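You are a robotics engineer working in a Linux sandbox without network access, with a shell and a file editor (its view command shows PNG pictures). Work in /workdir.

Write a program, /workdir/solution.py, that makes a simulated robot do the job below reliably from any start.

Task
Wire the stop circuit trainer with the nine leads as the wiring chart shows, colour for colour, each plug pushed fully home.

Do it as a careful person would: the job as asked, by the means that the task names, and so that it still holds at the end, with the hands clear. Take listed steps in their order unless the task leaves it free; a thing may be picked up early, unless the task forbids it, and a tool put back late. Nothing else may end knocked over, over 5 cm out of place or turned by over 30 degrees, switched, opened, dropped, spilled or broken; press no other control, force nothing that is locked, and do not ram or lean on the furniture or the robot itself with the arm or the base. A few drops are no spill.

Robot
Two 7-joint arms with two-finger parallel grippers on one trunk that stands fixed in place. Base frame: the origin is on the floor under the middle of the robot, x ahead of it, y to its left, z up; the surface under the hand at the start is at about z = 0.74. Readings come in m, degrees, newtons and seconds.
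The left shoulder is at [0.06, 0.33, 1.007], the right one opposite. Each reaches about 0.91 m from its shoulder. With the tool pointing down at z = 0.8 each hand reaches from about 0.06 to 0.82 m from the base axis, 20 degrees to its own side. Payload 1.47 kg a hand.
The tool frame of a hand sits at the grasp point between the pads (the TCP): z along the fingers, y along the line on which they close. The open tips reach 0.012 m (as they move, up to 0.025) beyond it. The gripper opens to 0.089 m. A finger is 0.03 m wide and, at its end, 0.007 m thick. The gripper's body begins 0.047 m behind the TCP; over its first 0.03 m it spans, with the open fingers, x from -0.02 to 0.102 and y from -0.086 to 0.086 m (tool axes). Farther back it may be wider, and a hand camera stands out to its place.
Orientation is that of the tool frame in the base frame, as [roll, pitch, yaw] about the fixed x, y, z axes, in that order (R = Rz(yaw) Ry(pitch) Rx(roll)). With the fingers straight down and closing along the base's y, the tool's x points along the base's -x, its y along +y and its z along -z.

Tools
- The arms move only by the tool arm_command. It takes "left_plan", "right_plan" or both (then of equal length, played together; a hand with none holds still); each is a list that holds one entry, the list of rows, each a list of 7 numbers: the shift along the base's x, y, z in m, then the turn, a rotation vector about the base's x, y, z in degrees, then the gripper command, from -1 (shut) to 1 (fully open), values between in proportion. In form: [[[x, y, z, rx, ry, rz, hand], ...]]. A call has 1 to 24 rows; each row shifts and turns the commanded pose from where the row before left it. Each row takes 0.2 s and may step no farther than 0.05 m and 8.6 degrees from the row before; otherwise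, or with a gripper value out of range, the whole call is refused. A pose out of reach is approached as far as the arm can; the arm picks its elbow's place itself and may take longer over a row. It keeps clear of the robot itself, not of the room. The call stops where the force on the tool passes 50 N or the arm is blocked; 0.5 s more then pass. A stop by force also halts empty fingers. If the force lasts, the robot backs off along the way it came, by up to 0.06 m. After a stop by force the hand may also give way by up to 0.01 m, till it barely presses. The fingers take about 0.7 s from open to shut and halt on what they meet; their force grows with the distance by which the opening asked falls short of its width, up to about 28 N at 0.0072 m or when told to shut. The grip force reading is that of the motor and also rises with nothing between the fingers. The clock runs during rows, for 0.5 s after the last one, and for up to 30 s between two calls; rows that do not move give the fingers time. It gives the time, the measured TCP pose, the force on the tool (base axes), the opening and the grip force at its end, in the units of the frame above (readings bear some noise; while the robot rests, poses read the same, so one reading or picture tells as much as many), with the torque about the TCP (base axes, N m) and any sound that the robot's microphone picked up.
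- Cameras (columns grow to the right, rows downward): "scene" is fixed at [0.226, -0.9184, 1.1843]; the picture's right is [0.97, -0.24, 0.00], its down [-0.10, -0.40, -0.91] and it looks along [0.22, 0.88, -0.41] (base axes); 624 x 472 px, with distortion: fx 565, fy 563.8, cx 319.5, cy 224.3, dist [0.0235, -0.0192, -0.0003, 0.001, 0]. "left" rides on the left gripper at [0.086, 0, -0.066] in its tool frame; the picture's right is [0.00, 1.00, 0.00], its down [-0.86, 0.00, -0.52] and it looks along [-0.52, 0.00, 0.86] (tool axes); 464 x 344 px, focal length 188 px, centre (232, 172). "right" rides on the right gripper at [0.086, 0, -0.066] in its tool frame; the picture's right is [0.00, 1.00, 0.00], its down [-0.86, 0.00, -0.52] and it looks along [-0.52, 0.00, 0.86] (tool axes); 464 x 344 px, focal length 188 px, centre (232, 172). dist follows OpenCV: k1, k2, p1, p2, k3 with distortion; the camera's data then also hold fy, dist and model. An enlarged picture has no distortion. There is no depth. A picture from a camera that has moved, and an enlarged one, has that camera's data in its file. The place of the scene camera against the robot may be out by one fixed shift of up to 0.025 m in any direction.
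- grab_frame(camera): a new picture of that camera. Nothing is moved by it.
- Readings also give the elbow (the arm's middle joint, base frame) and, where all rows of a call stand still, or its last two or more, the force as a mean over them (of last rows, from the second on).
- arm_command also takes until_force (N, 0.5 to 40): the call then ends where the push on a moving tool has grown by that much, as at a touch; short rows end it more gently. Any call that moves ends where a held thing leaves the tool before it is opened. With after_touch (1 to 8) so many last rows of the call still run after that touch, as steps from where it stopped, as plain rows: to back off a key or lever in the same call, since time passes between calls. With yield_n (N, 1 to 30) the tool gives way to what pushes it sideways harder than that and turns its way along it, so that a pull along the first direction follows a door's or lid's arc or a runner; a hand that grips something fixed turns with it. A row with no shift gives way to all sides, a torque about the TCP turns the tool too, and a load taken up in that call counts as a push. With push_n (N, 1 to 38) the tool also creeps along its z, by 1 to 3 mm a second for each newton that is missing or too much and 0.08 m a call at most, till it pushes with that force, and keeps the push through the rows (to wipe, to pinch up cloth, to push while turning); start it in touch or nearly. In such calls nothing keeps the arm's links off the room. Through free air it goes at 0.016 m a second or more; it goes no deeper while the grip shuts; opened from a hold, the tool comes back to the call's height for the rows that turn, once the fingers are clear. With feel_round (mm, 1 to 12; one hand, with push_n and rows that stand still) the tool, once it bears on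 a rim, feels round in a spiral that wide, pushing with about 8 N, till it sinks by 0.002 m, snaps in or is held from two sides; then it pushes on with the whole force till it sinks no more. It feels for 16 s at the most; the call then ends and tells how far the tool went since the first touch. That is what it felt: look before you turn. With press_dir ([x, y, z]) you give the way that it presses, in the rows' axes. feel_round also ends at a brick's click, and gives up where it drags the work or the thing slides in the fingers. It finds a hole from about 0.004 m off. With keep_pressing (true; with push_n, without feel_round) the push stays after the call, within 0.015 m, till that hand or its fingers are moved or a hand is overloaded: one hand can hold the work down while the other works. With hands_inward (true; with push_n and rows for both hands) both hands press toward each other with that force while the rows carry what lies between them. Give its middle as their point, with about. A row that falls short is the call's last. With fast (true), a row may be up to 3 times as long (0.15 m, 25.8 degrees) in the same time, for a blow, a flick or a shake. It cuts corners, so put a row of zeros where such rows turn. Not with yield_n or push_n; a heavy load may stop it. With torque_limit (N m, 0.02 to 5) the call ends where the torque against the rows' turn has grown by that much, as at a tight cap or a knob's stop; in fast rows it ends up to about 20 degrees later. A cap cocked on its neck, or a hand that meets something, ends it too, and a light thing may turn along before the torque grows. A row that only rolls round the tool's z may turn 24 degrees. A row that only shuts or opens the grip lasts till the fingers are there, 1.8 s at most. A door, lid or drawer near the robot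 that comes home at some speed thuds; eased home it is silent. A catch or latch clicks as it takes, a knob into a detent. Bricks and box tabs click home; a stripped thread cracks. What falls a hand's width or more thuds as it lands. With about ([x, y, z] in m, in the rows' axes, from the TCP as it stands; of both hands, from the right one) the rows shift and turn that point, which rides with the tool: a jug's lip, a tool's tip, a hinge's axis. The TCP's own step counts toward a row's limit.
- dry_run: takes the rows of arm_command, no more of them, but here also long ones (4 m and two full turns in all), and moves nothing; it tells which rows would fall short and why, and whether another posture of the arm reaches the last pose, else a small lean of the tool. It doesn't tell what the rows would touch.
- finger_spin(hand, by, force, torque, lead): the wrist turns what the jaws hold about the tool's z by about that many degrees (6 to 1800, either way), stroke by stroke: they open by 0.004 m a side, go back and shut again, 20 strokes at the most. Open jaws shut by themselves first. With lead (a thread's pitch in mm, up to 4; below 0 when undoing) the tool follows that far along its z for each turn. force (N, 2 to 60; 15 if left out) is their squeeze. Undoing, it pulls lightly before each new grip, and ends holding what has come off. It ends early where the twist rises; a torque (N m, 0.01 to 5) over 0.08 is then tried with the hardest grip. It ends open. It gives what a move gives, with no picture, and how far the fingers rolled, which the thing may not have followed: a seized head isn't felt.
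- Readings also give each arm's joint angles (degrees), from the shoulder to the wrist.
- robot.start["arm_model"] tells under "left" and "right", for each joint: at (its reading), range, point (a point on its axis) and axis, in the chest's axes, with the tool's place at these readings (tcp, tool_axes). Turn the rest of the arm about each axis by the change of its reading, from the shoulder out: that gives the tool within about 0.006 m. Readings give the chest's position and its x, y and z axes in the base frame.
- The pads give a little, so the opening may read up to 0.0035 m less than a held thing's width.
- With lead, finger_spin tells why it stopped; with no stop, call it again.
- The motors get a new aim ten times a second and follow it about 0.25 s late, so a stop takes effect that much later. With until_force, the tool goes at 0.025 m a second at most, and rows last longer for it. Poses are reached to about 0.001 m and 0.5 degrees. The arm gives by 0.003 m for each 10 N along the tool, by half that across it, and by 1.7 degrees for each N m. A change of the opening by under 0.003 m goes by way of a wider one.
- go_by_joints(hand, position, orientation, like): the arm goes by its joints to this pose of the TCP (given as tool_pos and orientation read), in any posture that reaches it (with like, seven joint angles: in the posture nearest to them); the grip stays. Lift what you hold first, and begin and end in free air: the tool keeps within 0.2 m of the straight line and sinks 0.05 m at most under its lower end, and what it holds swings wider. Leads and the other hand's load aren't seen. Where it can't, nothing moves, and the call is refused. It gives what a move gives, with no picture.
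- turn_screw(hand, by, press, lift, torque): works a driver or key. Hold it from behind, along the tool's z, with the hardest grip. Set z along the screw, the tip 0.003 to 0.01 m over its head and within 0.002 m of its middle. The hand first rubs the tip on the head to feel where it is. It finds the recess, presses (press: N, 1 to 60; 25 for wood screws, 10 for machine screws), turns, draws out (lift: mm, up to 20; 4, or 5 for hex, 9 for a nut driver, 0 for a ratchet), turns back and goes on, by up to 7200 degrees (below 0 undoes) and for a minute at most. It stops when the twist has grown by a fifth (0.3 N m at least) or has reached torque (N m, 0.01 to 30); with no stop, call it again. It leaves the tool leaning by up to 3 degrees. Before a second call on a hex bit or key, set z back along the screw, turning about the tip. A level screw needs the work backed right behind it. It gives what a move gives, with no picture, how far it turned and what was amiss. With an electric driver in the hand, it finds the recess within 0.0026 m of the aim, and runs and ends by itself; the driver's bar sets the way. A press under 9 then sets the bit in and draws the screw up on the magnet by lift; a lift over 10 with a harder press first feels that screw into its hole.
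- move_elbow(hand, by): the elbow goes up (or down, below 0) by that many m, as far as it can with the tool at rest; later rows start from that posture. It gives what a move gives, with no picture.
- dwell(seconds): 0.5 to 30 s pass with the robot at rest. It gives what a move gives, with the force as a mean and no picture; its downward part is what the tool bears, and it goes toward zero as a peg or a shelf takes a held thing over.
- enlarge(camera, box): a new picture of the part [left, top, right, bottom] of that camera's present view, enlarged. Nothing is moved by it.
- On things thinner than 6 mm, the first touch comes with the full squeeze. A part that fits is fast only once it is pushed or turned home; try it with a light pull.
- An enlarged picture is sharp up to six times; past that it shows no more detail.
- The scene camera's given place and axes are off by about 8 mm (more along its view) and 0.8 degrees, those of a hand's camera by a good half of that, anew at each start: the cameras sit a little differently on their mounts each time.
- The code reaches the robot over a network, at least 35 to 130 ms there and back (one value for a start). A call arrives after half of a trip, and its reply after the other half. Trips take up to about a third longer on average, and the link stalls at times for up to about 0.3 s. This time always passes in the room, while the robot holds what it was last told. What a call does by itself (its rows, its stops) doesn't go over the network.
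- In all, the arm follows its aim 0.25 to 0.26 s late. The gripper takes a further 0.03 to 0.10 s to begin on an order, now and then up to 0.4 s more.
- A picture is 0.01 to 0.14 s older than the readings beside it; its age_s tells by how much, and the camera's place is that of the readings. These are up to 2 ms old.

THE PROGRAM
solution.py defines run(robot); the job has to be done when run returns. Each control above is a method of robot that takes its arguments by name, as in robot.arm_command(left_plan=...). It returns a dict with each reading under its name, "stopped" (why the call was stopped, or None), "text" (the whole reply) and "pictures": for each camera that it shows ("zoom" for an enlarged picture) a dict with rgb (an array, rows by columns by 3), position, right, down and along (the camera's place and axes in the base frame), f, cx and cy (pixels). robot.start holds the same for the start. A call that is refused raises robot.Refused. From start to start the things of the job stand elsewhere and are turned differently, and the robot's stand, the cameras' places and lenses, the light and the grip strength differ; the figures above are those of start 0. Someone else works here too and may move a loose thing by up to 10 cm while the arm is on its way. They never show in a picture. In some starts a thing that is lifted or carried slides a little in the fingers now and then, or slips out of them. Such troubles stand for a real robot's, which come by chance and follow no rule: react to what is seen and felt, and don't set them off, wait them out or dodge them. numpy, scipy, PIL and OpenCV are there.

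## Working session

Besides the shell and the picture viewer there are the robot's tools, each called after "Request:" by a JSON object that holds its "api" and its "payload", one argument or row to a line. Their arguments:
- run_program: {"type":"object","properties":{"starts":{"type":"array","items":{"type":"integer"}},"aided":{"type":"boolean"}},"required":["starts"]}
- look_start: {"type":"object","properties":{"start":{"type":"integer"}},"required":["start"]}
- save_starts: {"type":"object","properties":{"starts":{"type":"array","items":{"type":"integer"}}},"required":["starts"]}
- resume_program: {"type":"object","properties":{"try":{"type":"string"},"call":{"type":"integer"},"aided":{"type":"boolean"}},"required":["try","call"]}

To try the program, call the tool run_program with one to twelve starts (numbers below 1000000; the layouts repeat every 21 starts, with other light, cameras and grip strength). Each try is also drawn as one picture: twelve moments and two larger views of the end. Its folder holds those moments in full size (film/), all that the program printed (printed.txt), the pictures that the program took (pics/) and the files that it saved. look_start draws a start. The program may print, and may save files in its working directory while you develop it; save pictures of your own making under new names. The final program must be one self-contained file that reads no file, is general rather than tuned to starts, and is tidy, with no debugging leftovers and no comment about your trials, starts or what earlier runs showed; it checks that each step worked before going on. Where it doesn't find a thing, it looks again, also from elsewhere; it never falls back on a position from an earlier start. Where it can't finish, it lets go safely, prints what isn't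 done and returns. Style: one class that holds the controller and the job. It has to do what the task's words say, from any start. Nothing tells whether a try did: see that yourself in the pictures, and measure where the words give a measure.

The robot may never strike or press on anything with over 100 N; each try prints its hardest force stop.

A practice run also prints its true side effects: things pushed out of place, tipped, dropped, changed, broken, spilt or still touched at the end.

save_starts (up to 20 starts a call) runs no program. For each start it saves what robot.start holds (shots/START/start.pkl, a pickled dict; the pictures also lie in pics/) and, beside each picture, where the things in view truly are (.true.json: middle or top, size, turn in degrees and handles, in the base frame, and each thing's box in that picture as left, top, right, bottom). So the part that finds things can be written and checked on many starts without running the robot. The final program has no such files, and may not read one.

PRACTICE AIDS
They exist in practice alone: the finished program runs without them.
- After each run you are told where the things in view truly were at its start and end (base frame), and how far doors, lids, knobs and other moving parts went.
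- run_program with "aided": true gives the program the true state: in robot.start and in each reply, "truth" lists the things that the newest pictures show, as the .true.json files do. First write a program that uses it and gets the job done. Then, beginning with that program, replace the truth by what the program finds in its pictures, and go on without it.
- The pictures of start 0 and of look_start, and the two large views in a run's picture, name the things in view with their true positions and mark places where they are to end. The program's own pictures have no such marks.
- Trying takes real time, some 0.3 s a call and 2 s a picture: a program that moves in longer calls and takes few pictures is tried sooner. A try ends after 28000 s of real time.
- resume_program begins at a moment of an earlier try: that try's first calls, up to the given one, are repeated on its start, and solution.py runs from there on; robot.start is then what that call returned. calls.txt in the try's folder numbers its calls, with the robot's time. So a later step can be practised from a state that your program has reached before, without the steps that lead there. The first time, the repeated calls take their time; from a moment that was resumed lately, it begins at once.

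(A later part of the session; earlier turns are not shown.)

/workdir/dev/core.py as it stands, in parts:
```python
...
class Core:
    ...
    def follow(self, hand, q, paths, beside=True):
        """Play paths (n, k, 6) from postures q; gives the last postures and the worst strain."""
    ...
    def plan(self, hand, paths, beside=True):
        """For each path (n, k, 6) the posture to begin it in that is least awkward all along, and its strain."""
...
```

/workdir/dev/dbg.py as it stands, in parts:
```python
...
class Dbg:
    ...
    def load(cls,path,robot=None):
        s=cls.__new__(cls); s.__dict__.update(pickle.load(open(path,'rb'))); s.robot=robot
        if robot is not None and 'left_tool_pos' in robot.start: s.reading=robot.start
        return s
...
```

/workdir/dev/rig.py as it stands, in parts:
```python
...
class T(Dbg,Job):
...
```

View /workdir/pics/a.png

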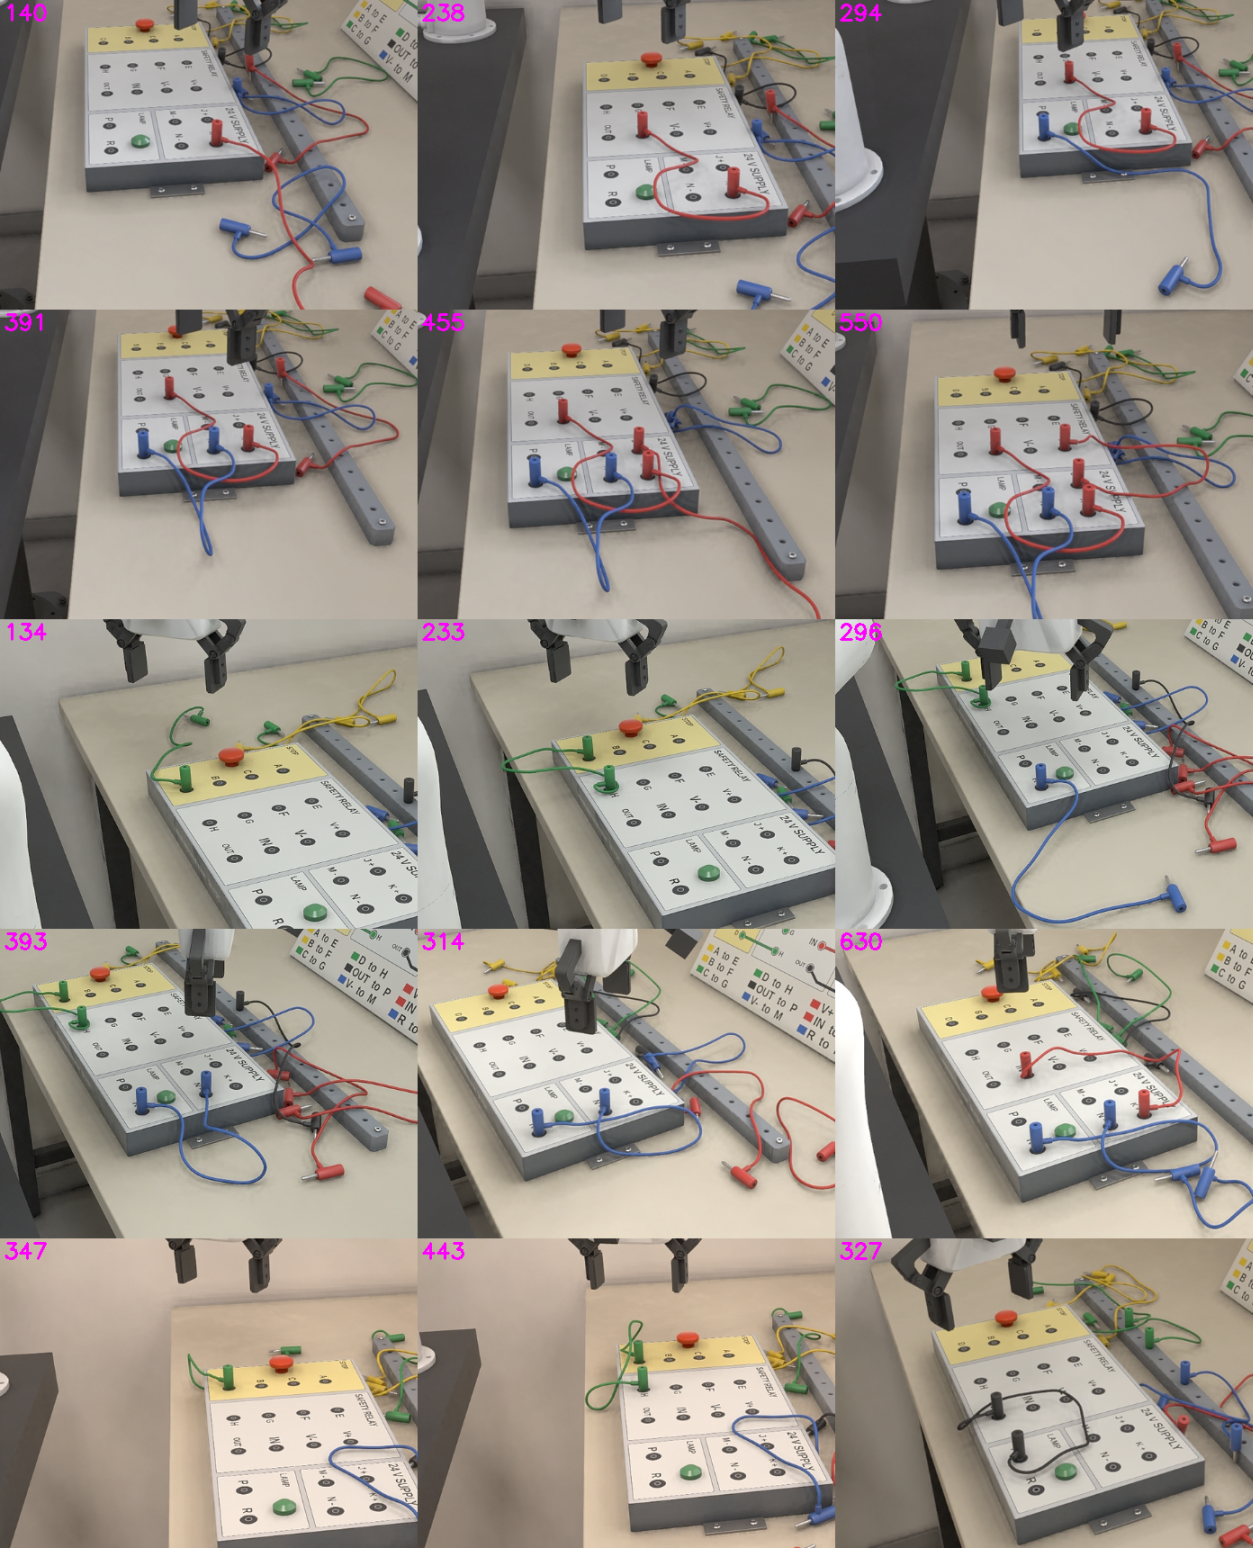

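```bash
cd /workdir; grep -E "^\[ *(31[5-9]|32[0-4]|47[7-9]|48[0-6]) " runs/028_start110/log.txt | cut -c1-260; ls runs/028_start110/ runs/028_start110/pics | head -30; cd dev; cat > t_s.py <<'E'
from rig import *
s=T.load('/workdir/runs/028_start110/step_0267.pkl'); s.note=print
for yaw in (-134.8,-75):
    p=np.array([-0.12,0.09,0.077,yaw,0,0]); q,st=s.plan('left',np.array([[np.r_[p[:2],0.16,p[3:]],p]]),False); print(st,np.degrees(q).round())
    path=[np.r_[p[:2],0.16,p[3:]],p,np.r_[p[:2],0.14,p[3:]],np.r_[p[:2],0.34,(yaw-59)/2,0,0],np.r_[p[:2],0.54,-59,0,0],[-0.03,0.247,0.54,-31,0,0],[-0.03,0.247,0.46,-31,0,0]]
    for a,b in zip(path,path[1:]):
        q,w=s.follow('left',q,np.array([[a,b]]),False); print(np.round(b,2),np.degrees(q).round(),w.round(2))
E
python t_s.py
```

```text
[ 317  603.4   140] descended [  -0.0008   -0.       -0.0005 -359.9693   -0.1       0.    ] [0.1002 0.5    0.5   ] False
[ 318  604.4   140] closed 0.0122
[ 319  606.2   140]   cmd left 6 {'until_force': 25} [  -0.1203    0.0898    0.1077 -134.8215   -0.1       0.    ] w 0.0122 F [ 0.1  0.3 -0.1]  ['heard: pop']
[ 319  606.2   141] lift 0.9932273786476589 [ -0.12   0.09   0.54 -59.27   0.     0.  ]
[ 323  630.7   141]   cmd left 10  [ -0.03     0.2471   0.4575 -31.6215  -0.4      0.3   ] w 0.0122 F [ 1.1 -0.6 -0.4]  ['the left forearm leant on something, up to 67 N', 'stopped in row 8 (left hand): the arm was blocked (forearm on something outside); the c
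[ 323  630.7   141] spot [-0.03  0.25  0.  ] False 0.0122
[ 323  630.7   141] put down 0.0122
[ 324  631.9   141]   cmd left 1  [ -0.0299   0.2471   0.4574 -31.6215  -0.4      0.3   ] w 0.0302 F [0.7 0.1 0. ]  ['heard: thud']
[ 479  910.0   191] descended [ 0.0001 -0.0002 -0.0003 -0.1633 -0.1     0.    ] [-0.1002 -0.6    -0.2   ] False
[ 480  911.0   191] closed 0.0124
[ 481  912.8   191]   cmd left 6 {'until_force': 25} [ -0.1198   0.0899   0.1068 -75.0215  -0.1      0.    ] w 0.0124 F [-0.4 -0.1 -0.5]  ['heard: pop']
[ 481  912.8   191] lift 1.0511529177072163 [ -0.12   0.09   0.54 -59.19   0.     0.  ]
[ 485  936.2   192]   cmd left 10  [ -0.0196   0.2488   0.4766 -30.2215  -0.1      0.    ] w 0.0124 F [ 0.2  0.3 -0.5]  ['the left forearm leant on something, up to 14 N', 'stopped in row 6 (left hand): the arm was blocked (forearm on something outside); the c
[ 485  936.2   192] spot [-0.02  0.25  0.  ] False 0.0124
[ 485  936.2   192] put down 0.0124
[ 486  937.4   192]   cmd left 1  [ -0.0193   0.2498   0.4775 -30.2215  -0.1      0.    ] w 0.03 F [-0.5  0.3  0.6]  ['the left forearm leant on something, up to 13 N', 'heard: thud, thud']
runs/028_start110/:
calls.txt
end.pkl
film
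film.png
log.txt
pics
printed.txt
scenes
solution.py
step_0041.pkl
step_0099.pkl
step_0163.pkl
step_0267.pkl
step_0333.pkl
step_0429.pkl
step_0495.pkl
views

runs/028_start110/pics:
000_left.json
000_left.png
000_right.json
000_right.png
000_scene.json
000_scene.png
008_zoom.json
008_zoom.png
010_zoom.json
010_zoom.png
[0.0164] [[ 59. -10.   0. 139.  -0.  51. -76.]]
[  -0.12    0.09    0.08 -134.8     0.      0.  ] [[ 59.   0.   0. 145.  -0.  35. -76.]] [0.]
[  -0.12    0.09    0.14 -134.8     0.      0.  ] [[ 59.  -8.  -0. 141.  -0.  47. -76.]] [0.]
[ -0.12   0.09   0.34 -96.9    0.     0.  ] [[ 55. -17.   3. 116.   1.  81. -39.]] [1.01]
[ -0.12   0.09   0.54 -59.     0.     0.  ] [[ 51.  -1.   8.  64.   0. 117.   0.]] [0.78]
[ -0.03   0.25   0.54 -31.     0.     0.  ] [[ 39. -12.  -6.  75.  -1. 117.   2.]] [0.99]
[ -0.03   0.25   0.46 -31.     0.     0.  ] [[ 39. -21.  -5.  99.  -2. 102.   3.]] [1.96]
[0.0187] [[ 59. -10.   0. 139.  -0.  51. -16.]]
[ -0.12   0.09   0.08 -75.     0.     0.  ] [[ 59.   0.   0. 145.  -0.  35. -16.]] [0.]
[ -0.12   0.09   0.14 -75.     0.     0.  ] [[ 59.  -8.  -0. 141.  -0.  47. -16.]] [0.]
[ -0.12   0.09   0.34 -67.     0.     0.  ] [[ 58. -17.   1. 116.   0.  81.  -8.]] [1.05]
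[ -0.12   0.09   0.54 -59.     0.     0.  ] [[ 58.  -1.   2.  64.   0. 117.   0.]] [0.85]
[ -0.03   0.25   0.54 -31.     0.     0.  ] [[ 46. -12. -11.  75.  -3. 117.   3.]] [1.11]
[ -0.03   0.25   0.46 -31.     0.     0.  ] [[ 46. -21. -10.  99.  -4. 102.   5.]] [2.21]
```

```bash
cd /workdir; wc -l dev/*.py; cat solution.py
```

```text
   508 dev/core.py
    44 dev/dbg.py
    31 dev/ex.py
     9 dev/geo.py
   848 dev/job.py
    27 dev/kin.py
    11 dev/mont.py
    11 dev/mosaic.py
    35 dev/rig.py
   475 dev/see.py
     9 dev/show.py
     6 dev/t_a.py
    28 dev/t_b.py
    14 dev/t_c.py
    20 dev/t_d.py
    12 dev/t_e.py
     8 dev/t_f.py
    10 dev/t_g.py
    18 dev/t_h.py
    18 dev/t_i.py
     8 dev/t_j.py
     9 dev/t_k.py
    22 dev/t_l.py
    10 dev/t_m.py
    15 dev/t_n.py
    13 dev/t_o.py
     7 dev/t_p.py
    12 dev/t_q.py
    10 dev/t_r.py
     7 dev/t_s.py
    10 dev/t_t.py
    18 dev/t_u.py
    29 dev/vis.py
  2312 total
import sys; sys.path.insert(0,'/workdir/dev')
from rig import *
def run(robot): go(robot,25)
```

```bash
cd /workdir; cat dev/core.py
```

```text
import cv2
import numpy as np
from scipy import linalg, ndimage, optimize
from scipy.spatial.transform import Rotation

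cv2.setNumThreads(1)


class Core:
    HANDS = ("left", "right")
    SOCKETS = {
        "A": (0, 90), "C": (-40, 90), "B": (-80, 90), "D": (-120, 90),
        "E": (0, 0), "F": (-40, 0), "G": (-80, 0), "H": (-120, 0),
        "V+": (0, -85), "V-": (-40, -85), "IN": (-80, -85), "OUT": (-120, -85),
        "J": (0, -170), "M": (-40, -170), "P": (-120, -170),
        "K": (0, -225), "N": (-40, -225), "R": (-120, -225)}
    FACE = 0.0347
    RING = 0.00825
    WALL = 0.55
    EYE = np.array([0.0862, 0.0, -0.0658])
    EYE_AXES = np.array([[0, 1, 0], [-0.8558, 0, -0.5173], [-0.5173, 0, 0.8558]])
    SPAN = 0.089

    def __init__(self, robot):
        self.robot = robot
        self.reading = robot.start
        self.model = robot.start["arm_model"]
        self.chest = np.array(robot.start["chest position"]), np.array(robot.start["chest axes"]).T
        self.sockets = {n: np.array([x / 1000, y / 1000, self.FACE]) for n, (x, y) in self.SOCKETS.items()}
        self.mount = {h: np.zeros(9) for h in self.HANDS}
        self.bias = {h: np.zeros(3) for h in self.HANDS}
        self.opening = {h: self.SPAN for h in self.HANDS}
        self.aim = {h: self.measured(h) for h in self.HANDS}
        self.wall, self.working, self.pops = np.inf, None, 0
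        self.set_frame([0.0, 0.0, 0.74, 0.0])

    def note(self, *words):
        pass

    # ------------------------------------------------------------ frames and poses

    @staticmethod
    def unit(v):
        v = np.asarray(v, float)
        return v / (np.linalg.norm(v, axis=-1, keepdims=True) + 1e-12)

    @staticmethod
    def heading(yaw):
        return np.stack([np.cos(np.radians(yaw)), np.sin(np.radians(yaw)), np.zeros_like(yaw, float)], -1)

    @staticmethod
    def bearing(v):
        v = np.asarray(v)
        return np.degrees(np.arctan2(v[..., 1], v[..., 0]))

    @staticmethod
    def wrap(angle):
        return (angle + 180) % 360 - 180

    @staticmethod
    def axes(pose):
        """Tool axes of a pose (x, y, z, yaw of the camera's side, its lift, roll)."""
        angles = np.asarray(pose, float)[..., 3:] * [1, -1, 1] + [0, 0, 180]
        return Rotation.from_euler("ZYX", angles, degrees=True).as_matrix()

    def set_frame(self, frame):
        """Work in the bench's frame: on the table under socket E, x toward the chart."""
        self.frame = np.array(frame, float)
        self.origin, self.turn = self.frame[:3], Rotation.from_euler("z", frame[3]).as_matrix()
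        place, turn = self.turn.T @ (self.chest[0] - self.origin), self.turn.T @ self.chest[1]
        self.arms = {}
        for hand, m in self.model.items():
            axis = self.unit(m["axis"]) @ turn.T
            skew = np.array([np.cross(np.eye(3), a) for a in axis])
            self.arms[hand] = dict(
                at=np.radians(m["at"]), range=np.radians(m["range"]), point=np.array(m["point"]) @ turn.T + place,
                axis=axis, skew=skew, skew2=skew @ skew, tcp=turn @ m["tcp"] + place,
                tool=turn @ np.array(m["tool_axes"]).T)

    def measured(self, hand):
        turn = Rotation.from_euler("xyz", self.reading[hand + "_orientation"], degrees=True)
        return np.array(self.reading[hand + "_tool_pos"], float), turn.as_matrix()

    def to_pose(self, hand, place, turn):
        yaw, tilt, roll = Rotation.from_matrix(self.turn.T @ turn).as_euler("ZYX", degrees=True)
        return np.r_[self.turn.T @ (place + self.bias[hand] - self.origin), yaw, -tilt, self.wrap(roll - 180)]

    def pose(self, hand):
        return self.to_pose(hand, *self.measured(hand))

    def aimed(self, hand):
        return self.to_pose(hand, *self.aim[hand])

    def joints(self, hand):
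        return np.radians(self.reading[hand + "_joint angles"])

    def width(self, hand):
        return self.reading[hand + "_grip_width"]

    def force(self, hand):
        return self.turn.T @ self.reading[hand + "_wrist_force"]

    def other(self, hand):
        return self.HANDS[1 - self.HANDS.index(hand)]

    # ------------------------------------------------------------ kinematics

    def forward(self, hand, q):
        arm, n = self.arms[hand], len(q)
        turn, shift = np.broadcast_to(np.eye(3), (n, 3, 3)), np.zeros((n, 3))
        points, axes = np.empty((n, 7, 3)), np.empty((n, 7, 3))
        d = (q - arm["at"])[..., None, None]
        steps = np.eye(3) + np.sin(d) * arm["skew"] + (1 - np.cos(d)) * arm["skew2"]
        for j in range(7):
            points[:, j], axes[:, j] = turn @ arm["point"][j] + shift, turn @ arm["axis"][j]
            turn = turn @ steps[:, j]
            shift = points[:, j] - turn @ arm["point"][j]
        return turn @ arm["tcp"] + shift, turn @ arm["tool"], points, axes

    def inverse(self, hand, place, turn, q, rounds, weight=np.ones(7)):
        """Least-motion steps toward the poses, as the arm's own controller takes them."""
        low, high = self.arms[hand]["range"].T
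        for k in range(rounds + 1):
            p, r, points, axes = self.forward(hand, q)
            miss = np.hstack([place - p, np.cross(r, turn, axis=1).sum(2) / 2])
            if k == rounds:
                return q, np.linalg.norm(miss, axis=1) + (3 - (r * turn).sum((1, 2)) > 0.5)
            jac = np.concatenate([np.cross(axes, p[:, None] - points), axes], 2) * weight[:, None]
            step = weight * (jac @ np.linalg.solve(jac.swapaxes(1, 2) @ jac + 1e-4 * np.eye(6), miss[..., None]))[..., 0]
            q = np.clip(q + step / np.maximum(1, np.abs(step).max(1, keepdims=True) / 0.4), low, high)

    def balls(self, hand, q):
        """The arm and the gripper's body as balls: centres (n, m, 3) and radii."""
        tcp, tool, p, a = self.forward(hand, q)
        side = a[:, 3] * 0.06 * np.sign(np.cross(p[:, 3] - p[:, 1], p[:, 5] - p[:, 3]) * a[:, 3]).sum(1, keepdims=True).clip(-1, 1)
        mix = lambda i, j, t: p[:, i] * (1 - t) + p[:, j] * t
        parts = [(mix(1, 3, 0.5), 0.065), (p[:, 3], 0.06), (p[:, 3] + side, 0.06), (p[:, 3] - side, 0.05),
                 (mix(3, 5, 0.33), 0.085), (mix(3, 5, 0.66), 0.07), (p[:, 5], 0.085), (p[:, 6], 0.055)]
        parts += [(tcp + tool @ c, r) for c, r in (
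            ((0, 0, -0.12), 0.05), ((0, 0.03, -0.07), 0.03), ((0, -0.03, -0.07), 0.03), ((0.088, 0, -0.075), 0.026))]
        return np.stack([c for c, _ in parts], 1), np.array([r for _, r in parts])

    def room_gap(self, points):
        """Distance of points from the table, the wall and the chart."""
        x, y, z = np.moveaxis(points, -1, 0)
        return np.minimum(np.minimum(z, self.wall - y), self.chart_gap(points))

    def chart_gap(self, points):
        if not np.isfinite(self.wall):
            return np.full(points.shape[:-1], np.inf)
        return (0.30 - points[..., 0]) * 0.9 + points[..., 2] * 0.42

    def strain(self, hand, q, beside=True):
        """How awkward postures are; 1 and more is not to be used."""
        low, high = self.arms[hand]["range"].T
        centres, radii = self.balls(hand, q)
        gap = (self.room_gap(centres) - radii).min(1)
        for owner, first, size in ((hand, 7, 0.092), (self.other(hand), 0, 0.115 + 0.1 * centres[..., 2].clip(0, 0.3))):
            offset = centres - self.arms[owner]["point"][0]
            column = np.hypot(np.linalg.norm(offset[..., :2], axis=2), offset[..., 2].clip(0)) - radii - size
            gap = np.minimum(gap, column[:, first:].min(1))
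        if beside:
            theirs, sizes = self.balls(self.other(hand), self.joints(self.other(hand))[None])
            apart = np.linalg.norm(centres[:, :, None] - theirs[0], axis=3) - radii[:, None] - sizes
            gap = np.minimum(gap, apart.min((1, 2)) - 0.02)
        slack = np.degrees(np.minimum(q - low, high - q))
        worst = np.stack([(0.035 - gap) / 0.03, (45 - slack[:, [0, 1, 2, 4, 6]].min(1)) / 30,
                          (20 - slack[:, 3]) / 25, (22 - np.degrees(q[:, 5])) / 14, (55 - np.degrees(q[:, 3])) / 20])
        return worst.max(0).clip(0)

    def follow(self, hand, q, paths, beside=True):
        """Play paths (n, k, 6) from postures q; gives the last postures and the worst strain."""
        worst = np.zeros(len(paths))
        for a, b in zip(paths.swapaxes(0, 1)[:-1], paths.swapaxes(0, 1)[1:]):
            n = int(np.ceil(max(np.abs(b - a)[:, :3].max() / 0.06, np.abs(b - a)[:, 3:].max() / 15, 1)))
            for k in range(1, n + 1):
                pose = a + (b - a) * k / n
                q, miss = self.inverse(hand, pose[:, :3], self.axes(pose), q, 3)
                worst = np.maximum(worst, self.strain(hand, q, beside) + 9 * (miss > 0.004))
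        return q, worst

    def plan(self, hand, paths, beside=True):
        """For each path (n, k, 6) the posture to begin it in that is least awkward all along, and its strain."""
        arm, swings = self.arms[hand], np.radians([0, -25, 25, -55, 55])
        many, swing = np.repeat(paths, len(swings), 0), np.tile(swings, len(paths))
        first = many[:, 0]
        q = np.zeros((len(many), 7)) + np.radians([0, 5, 0, 120, 0, 55, 0])
        q[:, 0] = (np.radians(self.bearing(first[:, :3] - arm["point"][0])) + self.frame[3]) * arm["axis"][0, 2]
        _, tool, _, axes = self.forward(hand, q)
        q[:, 6] = np.radians(self.wrap(first[:, 3] - self.bearing(tool[:, :, 0])) * np.sign(axes[:, 6, 2])).clip(-2.8, 2.8)
        q[:, 0], q[:, 2] = q[:, 0] - swing, swing
        q, miss = self.inverse(hand, first[:, :3], self.axes(first), q, 14, np.array([1.0, 1, 0, 1, 1, 1, 1]))
        strain = np.maximum(self.strain(hand, q, beside) + 9 * (miss > 0.002), self.follow(hand, q, many, beside)[1])
        best = (strain + 0.15 * np.abs(swing)).reshape(len(paths), -1).argmin(1) + len(swings) * np.arange(len(paths))
        return q[best], strain[best]

    def postures(self, hand, poses, beside=True):
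        return self.plan(hand, np.array(poses, float).reshape(-1, 1, 6), beside)

    def unwound(self, hand, poses):
        """The present aim and the poses, each with its yaw taken the short way from the one before."""
        path = np.vstack([self.aimed(hand), np.reshape(poses, (-1, 6))])
        path[:, 3] = np.unwrap(path[:, 3], period=360)
        return path

    def foresee(self, hand, poses):
        """The posture in which straight moves through the poses would end, and whether they are safe."""
        now = self.joints(hand)[None]
        (q,), (strain,) = self.follow(hand, now, self.unwound(hand, poses)[None])
        return q, strain < max(1, self.strain(hand, now)[0] + 0.1)

    # ------------------------------------------------------------ motion

    def command(self, hand, rows, **options):
        """Play rows, and keep track of the pose that the arm now aims for; false if they were cut short."""
        self.reading = self.robot.arm_command(**{hand + "_plan": [rows]}, **options)
        self.pops += "pop" in self.reading["text"]
        (place, turn), (now, turned) = self.aim[hand], self.measured(hand)
        places = np.cumsum([place] + [row[:3] for row in rows], 0)
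        if self.reading["stopped"] or "out of reach" in self.reading["text"]:
            line = np.linspace(places[:-1], places[1:], 30).reshape(-1, 3)
            nearest = line[np.linalg.norm(line - now, axis=1).argmin()]
            self.aim[hand] = nearest if "row's line" in self.reading["text"] else now, turned
            return False
        for row in rows:
            turn = Rotation.from_rotvec(row[3:6], degrees=True).as_matrix() @ turn
        trust = 0.15 * (not any(rows[-1][:6]) and np.linalg.norm(self.force(hand)) < 2.5)
        turn = Rotation.from_rotvec(trust * Rotation.from_matrix(turned @ turn.T).as_rotvec()).as_matrix() @ turn
        self.aim[hand] = places[-1] + trust * (now - places[-1]), turn
        return True

    def move(self, hand, poses=(), opening=None, step=0.045, turn=8.0, rest=0, **options):
        """Straight moves through the poses; false if they were cut short."""
        if opening is not None:
            self.opening[hand] = opening
        grip = float(np.clip(2 * self.opening[hand] / self.SPAN - 1, -1, 1))
        path, rows = self.unwound(hand, poses), []
        for last, pose in zip(path, path[1:]):
            n = int(np.ceil(max(np.linalg.norm((pose - last)[:3]) / step, np.linalg.norm((pose - last)[3:]) / turn, 1)))
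            turns = Rotation.from_matrix(self.turn @ self.axes(np.linspace(last, pose, n + 1)))
            for spin in (turns[1:] * turns[:-1].inv()).as_rotvec(degrees=True):
                scale = min(1.0, 8.55 / (np.linalg.norm(spin) + 1e-9))
                rows.append([*(self.turn @ (pose - last)[:3] / n).tolist(), *(spin * scale).tolist(), grip])
        rows += [[0.0] * 6 + [grip]] * (rest or not rows)
        return all(self.command(hand, rows[k:k + 24], **options) for k in range(0, len(rows), 24))

    def rise(self, hand, by, **options):
        return abs(by) < 1e-4 or self.move(hand, self.aimed(hand) + [0, 0, by, 0, 0, 0], **options)

    def travel(self, hand, poses, **options):
        """A move that is checked against the arm's limits and the room first."""
        return self.foresee(hand, poses)[1] and self.move(hand, poses, **options)

    def jump(self, hand, q):
        """Go by the joints to a posture."""
        (place,), (turn,), _, _ = self.forward(hand, q[None])
        place, turn = self.turn @ place + self.origin - self.bias[hand], self.turn @ turn
        try:
            self.reading = self.robot.go_by_joints(
                hand=hand, position=place.tolist(), like=np.degrees(q).tolist(),
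                orientation=Rotation.from_matrix(turn).as_euler("xyz", degrees=True).tolist())
        except self.robot.Refused as refusal:
            self.note("jump refused", refusal, np.degrees([self.joints(hand), q]).round())
            return False
        self.pops += "pop" in self.reading["text"]
        stopped = self.reading["stopped"]
        self.aim[hand] = self.measured(hand) if stopped else (place, turn)
        return not stopped

    def glide(self, hand, q, sag):
        """Go by the joints to a posture in legs that keep the tool within sag of a straight line."""
        between = np.linspace(self.joints(hand), q, 13)
        places, turns, _, _ = self.forward(hand, between)
        line = np.linspace(places[0], places[-1], 13)
        between = self.inverse(hand, line, turns, between, 8)[0]
        for legs in (1, 2, 3, 4, 6):
            stops = between[::12 // legs]
            way = np.linspace(stops[:-1], stops[1:], 12 // legs, endpoint=False).swapaxes(0, 1).reshape(-1, 7)
            off, strain = self.forward(hand, way)[0] - line[:-1], self.strain(hand, way)
            if np.abs(off).max() < sag and off[:, 2].min() > -0.02 and strain.max() < max(1.2, strain[0] + 0.1):
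                if all(self.jump(hand, stop) for stop in stops[1:]):
                    return True
                if self.reading["stopped"] or np.abs(self.joints(hand) - stops[0]).max() > 0.1:
                    break
        return False

    def roundabout(self, hand, q):
        """Go to an easy posture on the way to another."""
        (place,), (turn,), _, _ = self.forward(hand, (self.joints(hand) + q)[None] / 2)
        shoulder = self.arms[hand]["point"][0]
        ways = self.heading(self.bearing(place - shoulder) + np.array([0, -20, 20, -40, 40]))
        vias, strain = self.postures(hand, [np.r_[(shoulder + 0.42 * way)[:2], 0.32, self.bearing(turn[:, 0]), 0, 0] for way in ways])
        self.note("roundabout", strain)
        return strain.min() < 1 and self.glide(hand, vias[np.argmin(strain.clip(0.5))], 0.15)

    def reach(self, hand, pose, q=None, sag=0.12, step=0.045):
        """Bring the hand through free air to a pose, in a good posture."""
        if q is None:
            (q,), (strain,) = self.postures(hand, pose)
            if strain >= 1:
                return False
        end, safe = self.foresee(hand, pose)
        if not safe or np.abs(end - q).max() > 0.3:
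            if not self.glide(hand, q, sag) and sag > 0.1 and self.roundabout(hand, q):
                self.glide(hand, q, sag)
        return self.travel(hand, pose, step=step, rest=1)

    # ------------------------------------------------------------ cameras

    def eye_pose(self, eye, yaw, tilt):
        """The pose that puts the camera at eye."""
        pose = np.array([0, 0, 0, yaw, tilt, 0], float)
        pose[:3] = eye - self.axes(pose) @ self.EYE
        return pose

    def camera(self, view):
        """Place and axes (rows: right, down, along) of a view's camera, as calibrated."""
        axes, mount = np.array([view["right"], view["down"], view["along"]]), self.mount[view["hand"]]
        place = view["position"] + mount[:3] @ axes + mount[6:]
        return self.turn.T @ (place - self.origin), Rotation.from_rotvec(mount[3:6]).as_matrix() @ axes @ self.turn

    def matrix(self, view):
        place, axes = self.camera(view)
        lens = np.array([[view["f"], 0, view["cx"] - 0.5], [0, view["f"], view["cy"] - 0.5], [0, 0, 1]])
        return lens @ np.c_[axes, -axes @ place]

    def project(self, view, points):
        m = self.matrix(view)
        p = np.asarray(points) @ m[:, :3].T + m[:, 3]
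        return p[..., :2] / np.maximum(p[..., 2:], 1e-3)

    def picture(self, hand, box):
        """An enlarged picture of a part of the hand camera's view."""
        view = dict(self.robot.enlarge(camera=hand, box=[int(round(b)) for b in box])["pictures"]["zoom"])
        view.update(hand=hand, tool=self.measured(hand), width=self.width(hand))
        return view

    def look(self, hand, point, span):
        """A picture about span wide of what lies round the point."""
        lens, pose = self.lens[hand], self.pose(hand)
        seen = self.EYE_AXES @ ((point - pose[:3]) @ self.axes(pose) - self.EYE) - self.mount[hand][:3]
        size = 2 * np.array([lens["cx"], lens["cy"]])
        half = size / 2 * np.clip(lens["f"] * span / seen[2] / size[0], 1 / 6, 1)
        middle = np.clip(size / 2 + lens["f"] * seen[:2] / seen[2], half, size - half)
        return self.picture(hand, np.r_[middle - half, middle + half])

    def flatten(self, view, image, z, corner, shape, pitch):
        """What the view shows of a level plane; rows run along x and columns along y."""
        plane = np.array([[0, pitch, corner[0]], [pitch, 0, corner[1]], [0, 0, z], [0, 0, 1]])
        return cv2.warpPerspective(image, self.matrix(view) @ plane, (shape[1], shape[0]),
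                                   flags=cv2.INTER_LINEAR | cv2.WARP_INVERSE_MAP)

    @staticmethod
    def sample(image, pixels):
        flat = pixels.reshape(-1, 2)
        values = ndimage.map_coordinates(image, [flat[:, 1], flat[:, 0]], output=np.float32, order=1, cval=np.nan)
        return values.reshape(pixels.shape[:-1])

    # ------------------------------------------------------------ the trainer

    def find_trainer(self, views):
        """Match the pattern of sockets to the dark rings in the views, and set the frame by it."""
        pitch, corner, shape = 0.002, np.array([0.1, -0.7]), (330, 700)
        offsets = np.array(list(self.sockets.values()))[:, :2]
        radius = np.hypot(*np.mgrid[-8:9, -8:9]) * pitch
        inner, outer = (np.exp(-((radius - r) / 0.0015) ** 2) for r in (0.005, 0.0115))
        rings = np.zeros(shape, np.float32)
        for view in views:
            grey = self.flatten(view, view["rgb"][..., 1].astype(np.float32), self.FACE, corner, shape, pitch)
            dark, light = (cv2.filter2D(grey, -1, k / k.sum()) for k in (inner, outer))
            dullest = cv2.erode(cv2.blur(grey, (2, 2)), (np.abs(radius - 0.012) < 0.001).astype(np.uint8))
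            rings = np.maximum(rings, np.clip((light - dark) / (light + 20), 0, 0.4) * (dullest > 0.3 * light))
        rings = cv2.GaussianBlur(cv2.dilate(rings, np.ones((3, 3))), (0, 0), 1)
        padded, best = np.pad(rings, 150), (0,)
        for yaw in np.radians(np.arange(-40, 40.1, 1.25)):
            cells = np.round(offsets @ [[np.cos(yaw), np.sin(yaw)], [-np.sin(yaw), np.cos(yaw)]] / pitch).astype(int) + 150
            score = sum(padded[i:i + shape[0], j:j + shape[1]] for i, j in cells) / len(cells)
            if score.max() > best[0]:
                best = score.max(), corner + pitch * np.array(np.unravel_index(score.argmax(), shape)), yaw
        self.note("trainer", best)
        if best[0] < 0.2:
            return False
        self.set_frame([*best[1], self.origin[2], best[2]])
        return True

    def ring(self, view, centre, search):
        """The pixel at the middle of the socket's ring that lies near centre, or None."""
        grey = view["rgb"][..., 1]
        spokes = self.heading(np.arange(0, 360, 11.25))
        if search:
            grid = np.mgrid[-search:search:21j, -search:search:21j, 0:1].reshape(3, -1).T + centre
            dark, light = (self.sample(grey, self.project(view, grid[:, None] + r * spokes[::2]))
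                           for r in (self.RING - 0.002, self.RING + 0.0015))
            centre = grid[np.argmax(np.nan_to_num(np.sort(light - dark, 1)[:, :12].mean(1)))]
        radii = self.RING + np.linspace(-0.0024, 0.0018, 29)
        for _ in range(2):
            profile = self.sample(grey, self.project(view, centre + spokes[:, None] * radii[:, None]))
            if np.isnan(profile).any():
                return None
            dark, light = np.median(profile[:, 0]), np.median(profile[:, -1])
            clean = (profile[:, -1] > 0.8 * light) & (profile[:, 0] < dark + 0.25 * (light - dark))
            if clean.sum() < 24 or dark > 0.6 * light:
                return None
            edge = radii[-1] - np.trapezoid(((profile - dark) / (light - dark)).clip(0, 1), radii)
            fit = np.linalg.lstsq(np.c_[spokes[:, :2], np.ones(len(spokes))][clean], edge[clean], rcond=None)[0]
            centre = centre + [fit[0], fit[1], 0]
        return self.project(view, centre)

    def calibrate(self, views, search):
        """Fit the cameras' mounts and the bench's frame to the sockets that the views show."""
        places = np.array(list(self.sockets.values()))
        found = [[(p, self.ring(v, p, search)) for p in places] for v in views]
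        found = [(v, np.array([p for p, u in f if u is not None]), np.array([u for _, u in f if u is not None]))
                 for v, f in zip(views, found) if sum(u is not None for _, u in f) >= 3]
        frame = self.frame.copy()

        def misses(x):
            self.mount = dict(zip(self.HANDS, x[:18].reshape(2, 9)))
            self.origin, self.turn = frame[:3] + x[18:21], Rotation.from_euler("z", frame[3] + x[21]).as_matrix()
            seen = [(self.project(v, p) - u).ravel() * np.linalg.norm(p[0] - self.camera(v)[0]) / v["f"] for v, p, u in found]
            return np.concatenate(seen + [x[:18] * np.tile([0.03] * 3 + [0.015] * 3 + [0.1] * 3, 2)]) * 1000

        fit = optimize.least_squares(misses, np.r_[self.mount["left"], self.mount["right"], np.zeros(4)],
                                     loss="soft_l1", f_scale=0.2, x_scale=0.01)
        error = np.median(np.abs(misses(fit.x)[:-18])) if found else np.inf
        self.set_frame(frame + fit.x[18:])
        for hand in self.HANDS:
            shifts = [v["position"] - v["tool"][1] @ self.EYE - v["tool"][0] for v in views if v["hand"] == hand]
            self.bias[hand] = self.mount[hand][6:] + np.mean(shifts or [np.zeros(3)], 0)
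        self.note("calibrated", [len(p) for _, p, _ in found], error, self.frame, self.mount, self.bias)
        return error < 0.4, [v for v, _, _ in found]

    def folding(self, hand):
        """The pose ahead of the shoulder from which the arm is folded back over it, and the folded pose."""
        shoulder, inward = self.arms[hand]["point"][0], -1 if hand == "left" else 1
        return np.array([np.r_[shoulder + [0.38, 0.05 * inward, 0.05], 0, 5, 0], np.r_[shoulder + [0.08, 0.01 * inward, 0.36], 0, 42, 0]])

    def park(self, hand):
        """Fold the arm back, out of the other's way; by rows, as going by the joints may swing the elbow wide there."""
        ready, folded = self.folding(hand)
        if np.linalg.norm((self.pose(hand) - folded)[:3]) > 0.05:
            self.rise(hand, max(0, 0.15 - self.pose(hand)[2]), until_force=8)
            if self.reach(hand, ready, self.plan(hand, np.array([[ready, folded]]), False)[0][0]):
                self.travel(hand, folded)

    def engage(self, hand):
        """Make room for this hand's work, and unfold its arm."""
        if self.working != hand:
            self.park(self.other(hand))
            self.working = hand
        ready, folded = self.folding(hand)
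        if np.linalg.norm((self.pose(hand) - folded)[:3]) < 0.05:
            self.travel(hand, ready)

    def viewpoints(self, hand, centre, span):
        """Poses from which the hand's camera sees a place from four sides, with their postures."""
        height = centre[2] + np.clip(0.16 + 0.32 * span, 0.22, 0.33)
        ring = 0.42 * (height - centre[2]) * np.array([(0, 1, 0), (1, 0, 0), (0, -1, 0), (-1, 0, 0)])
        inward = self.unit((self.arms[hand]["point"][0] - centre) * [1, 1, 0])
        poses = []
        for offset in ring:
            for shift in (0, 0.05, 0.1, -0.05, -0.1):
                eye = np.r_[centre[:2], height] + offset + shift * inward
                poses.append(self.eye_pose(eye, 0, 12 - np.degrees(np.arctan2(eye[0] - centre[0], height - centre[2]))))
        q, strain = self.postures(hand, np.array(poses), False)
        best = (strain.reshape(4, 5).clip(0.6) + 0.05 * np.arange(5)).argmin(1) + 5 * np.arange(4)
        return [(poses[k], q[k]) for k in best if strain[k] < 1]

    def inspect(self, hand, centre, span):
        """Pictures of a place from several sides."""
        self.engage(hand)
        if self.opening[hand] < self.SPAN:
            self.move(hand, opening=self.SPAN)
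        stops, views = self.viewpoints(hand, centre, span), []
        first = int(np.argmin([np.abs(pose - self.pose(hand))[:3].sum() for pose, _ in stops] or [0]))
        for pose, q in stops[first:] + stops[:first]:
            if self.reach(hand, pose, q):
                views.append(self.look(hand, centre, span))
        return views

    def set_up(self):
        """Find the trainer, then calibrate both hand cameras on its sockets; gives the pictures taken."""
        self.lens = {h: self.robot.start["pictures"][h] for h in self.HANDS}
        views = [dict(self.lens[h], hand=h) for h in self.HANDS]
        for y in (None, self.pose("right")[1], -0.4, -0.15):
            if y is not None and self.reach("right", self.eye_pose([0.36, y, 0.42], 0, 22)):
                views.append(self.picture("right", (0, 0, 464, 344)))
            if self.find_trainer(views):
                break
        else:
            return []
        self.wall, views = self.WALL, []
        middle = np.array([-0.06, -0.07, self.FACE])
        for hand, side in zip(self.HANDS, (0.1, -0.2)):
            self.engage(hand)
            towards = self.bearing(middle - self.arms[hand]["point"][0])
            for yaw, tilt, far in ((-110, -18, 0.27), (-55, 25, 0.22), (55, 5, 0.2), (110, -18, 0.27)):
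                pose = np.array([0, 0, 0, towards + yaw, tilt, 0])
                sight = self.axes(pose) @ [-0.3, 0, 0.954]
                pose = self.eye_pose(middle - far * sight, pose[3], tilt)
                if pose[2] > 0.09 and self.reach(hand, pose):
                    views.append(self.look(hand, middle, 0.36))
            for x, y, z, tilt in ((-0.12, 0.12, 0.2, 10), (0.04, 0.0, 0.2, 10), (-0.12, -0.12, 0.2, 10), (-0.2, 0.0, 0.3, 10)):
                if self.reach(hand, self.eye_pose(middle + [x + 0.06, y + side / 2 + 0.035, z], 0, tilt)):
                    views.append(self.look(hand, middle, 0.36))
            self.calibrate(views, 0.012)
        good, views = self.calibrate(views, 0.003)
        return views if good else []
```

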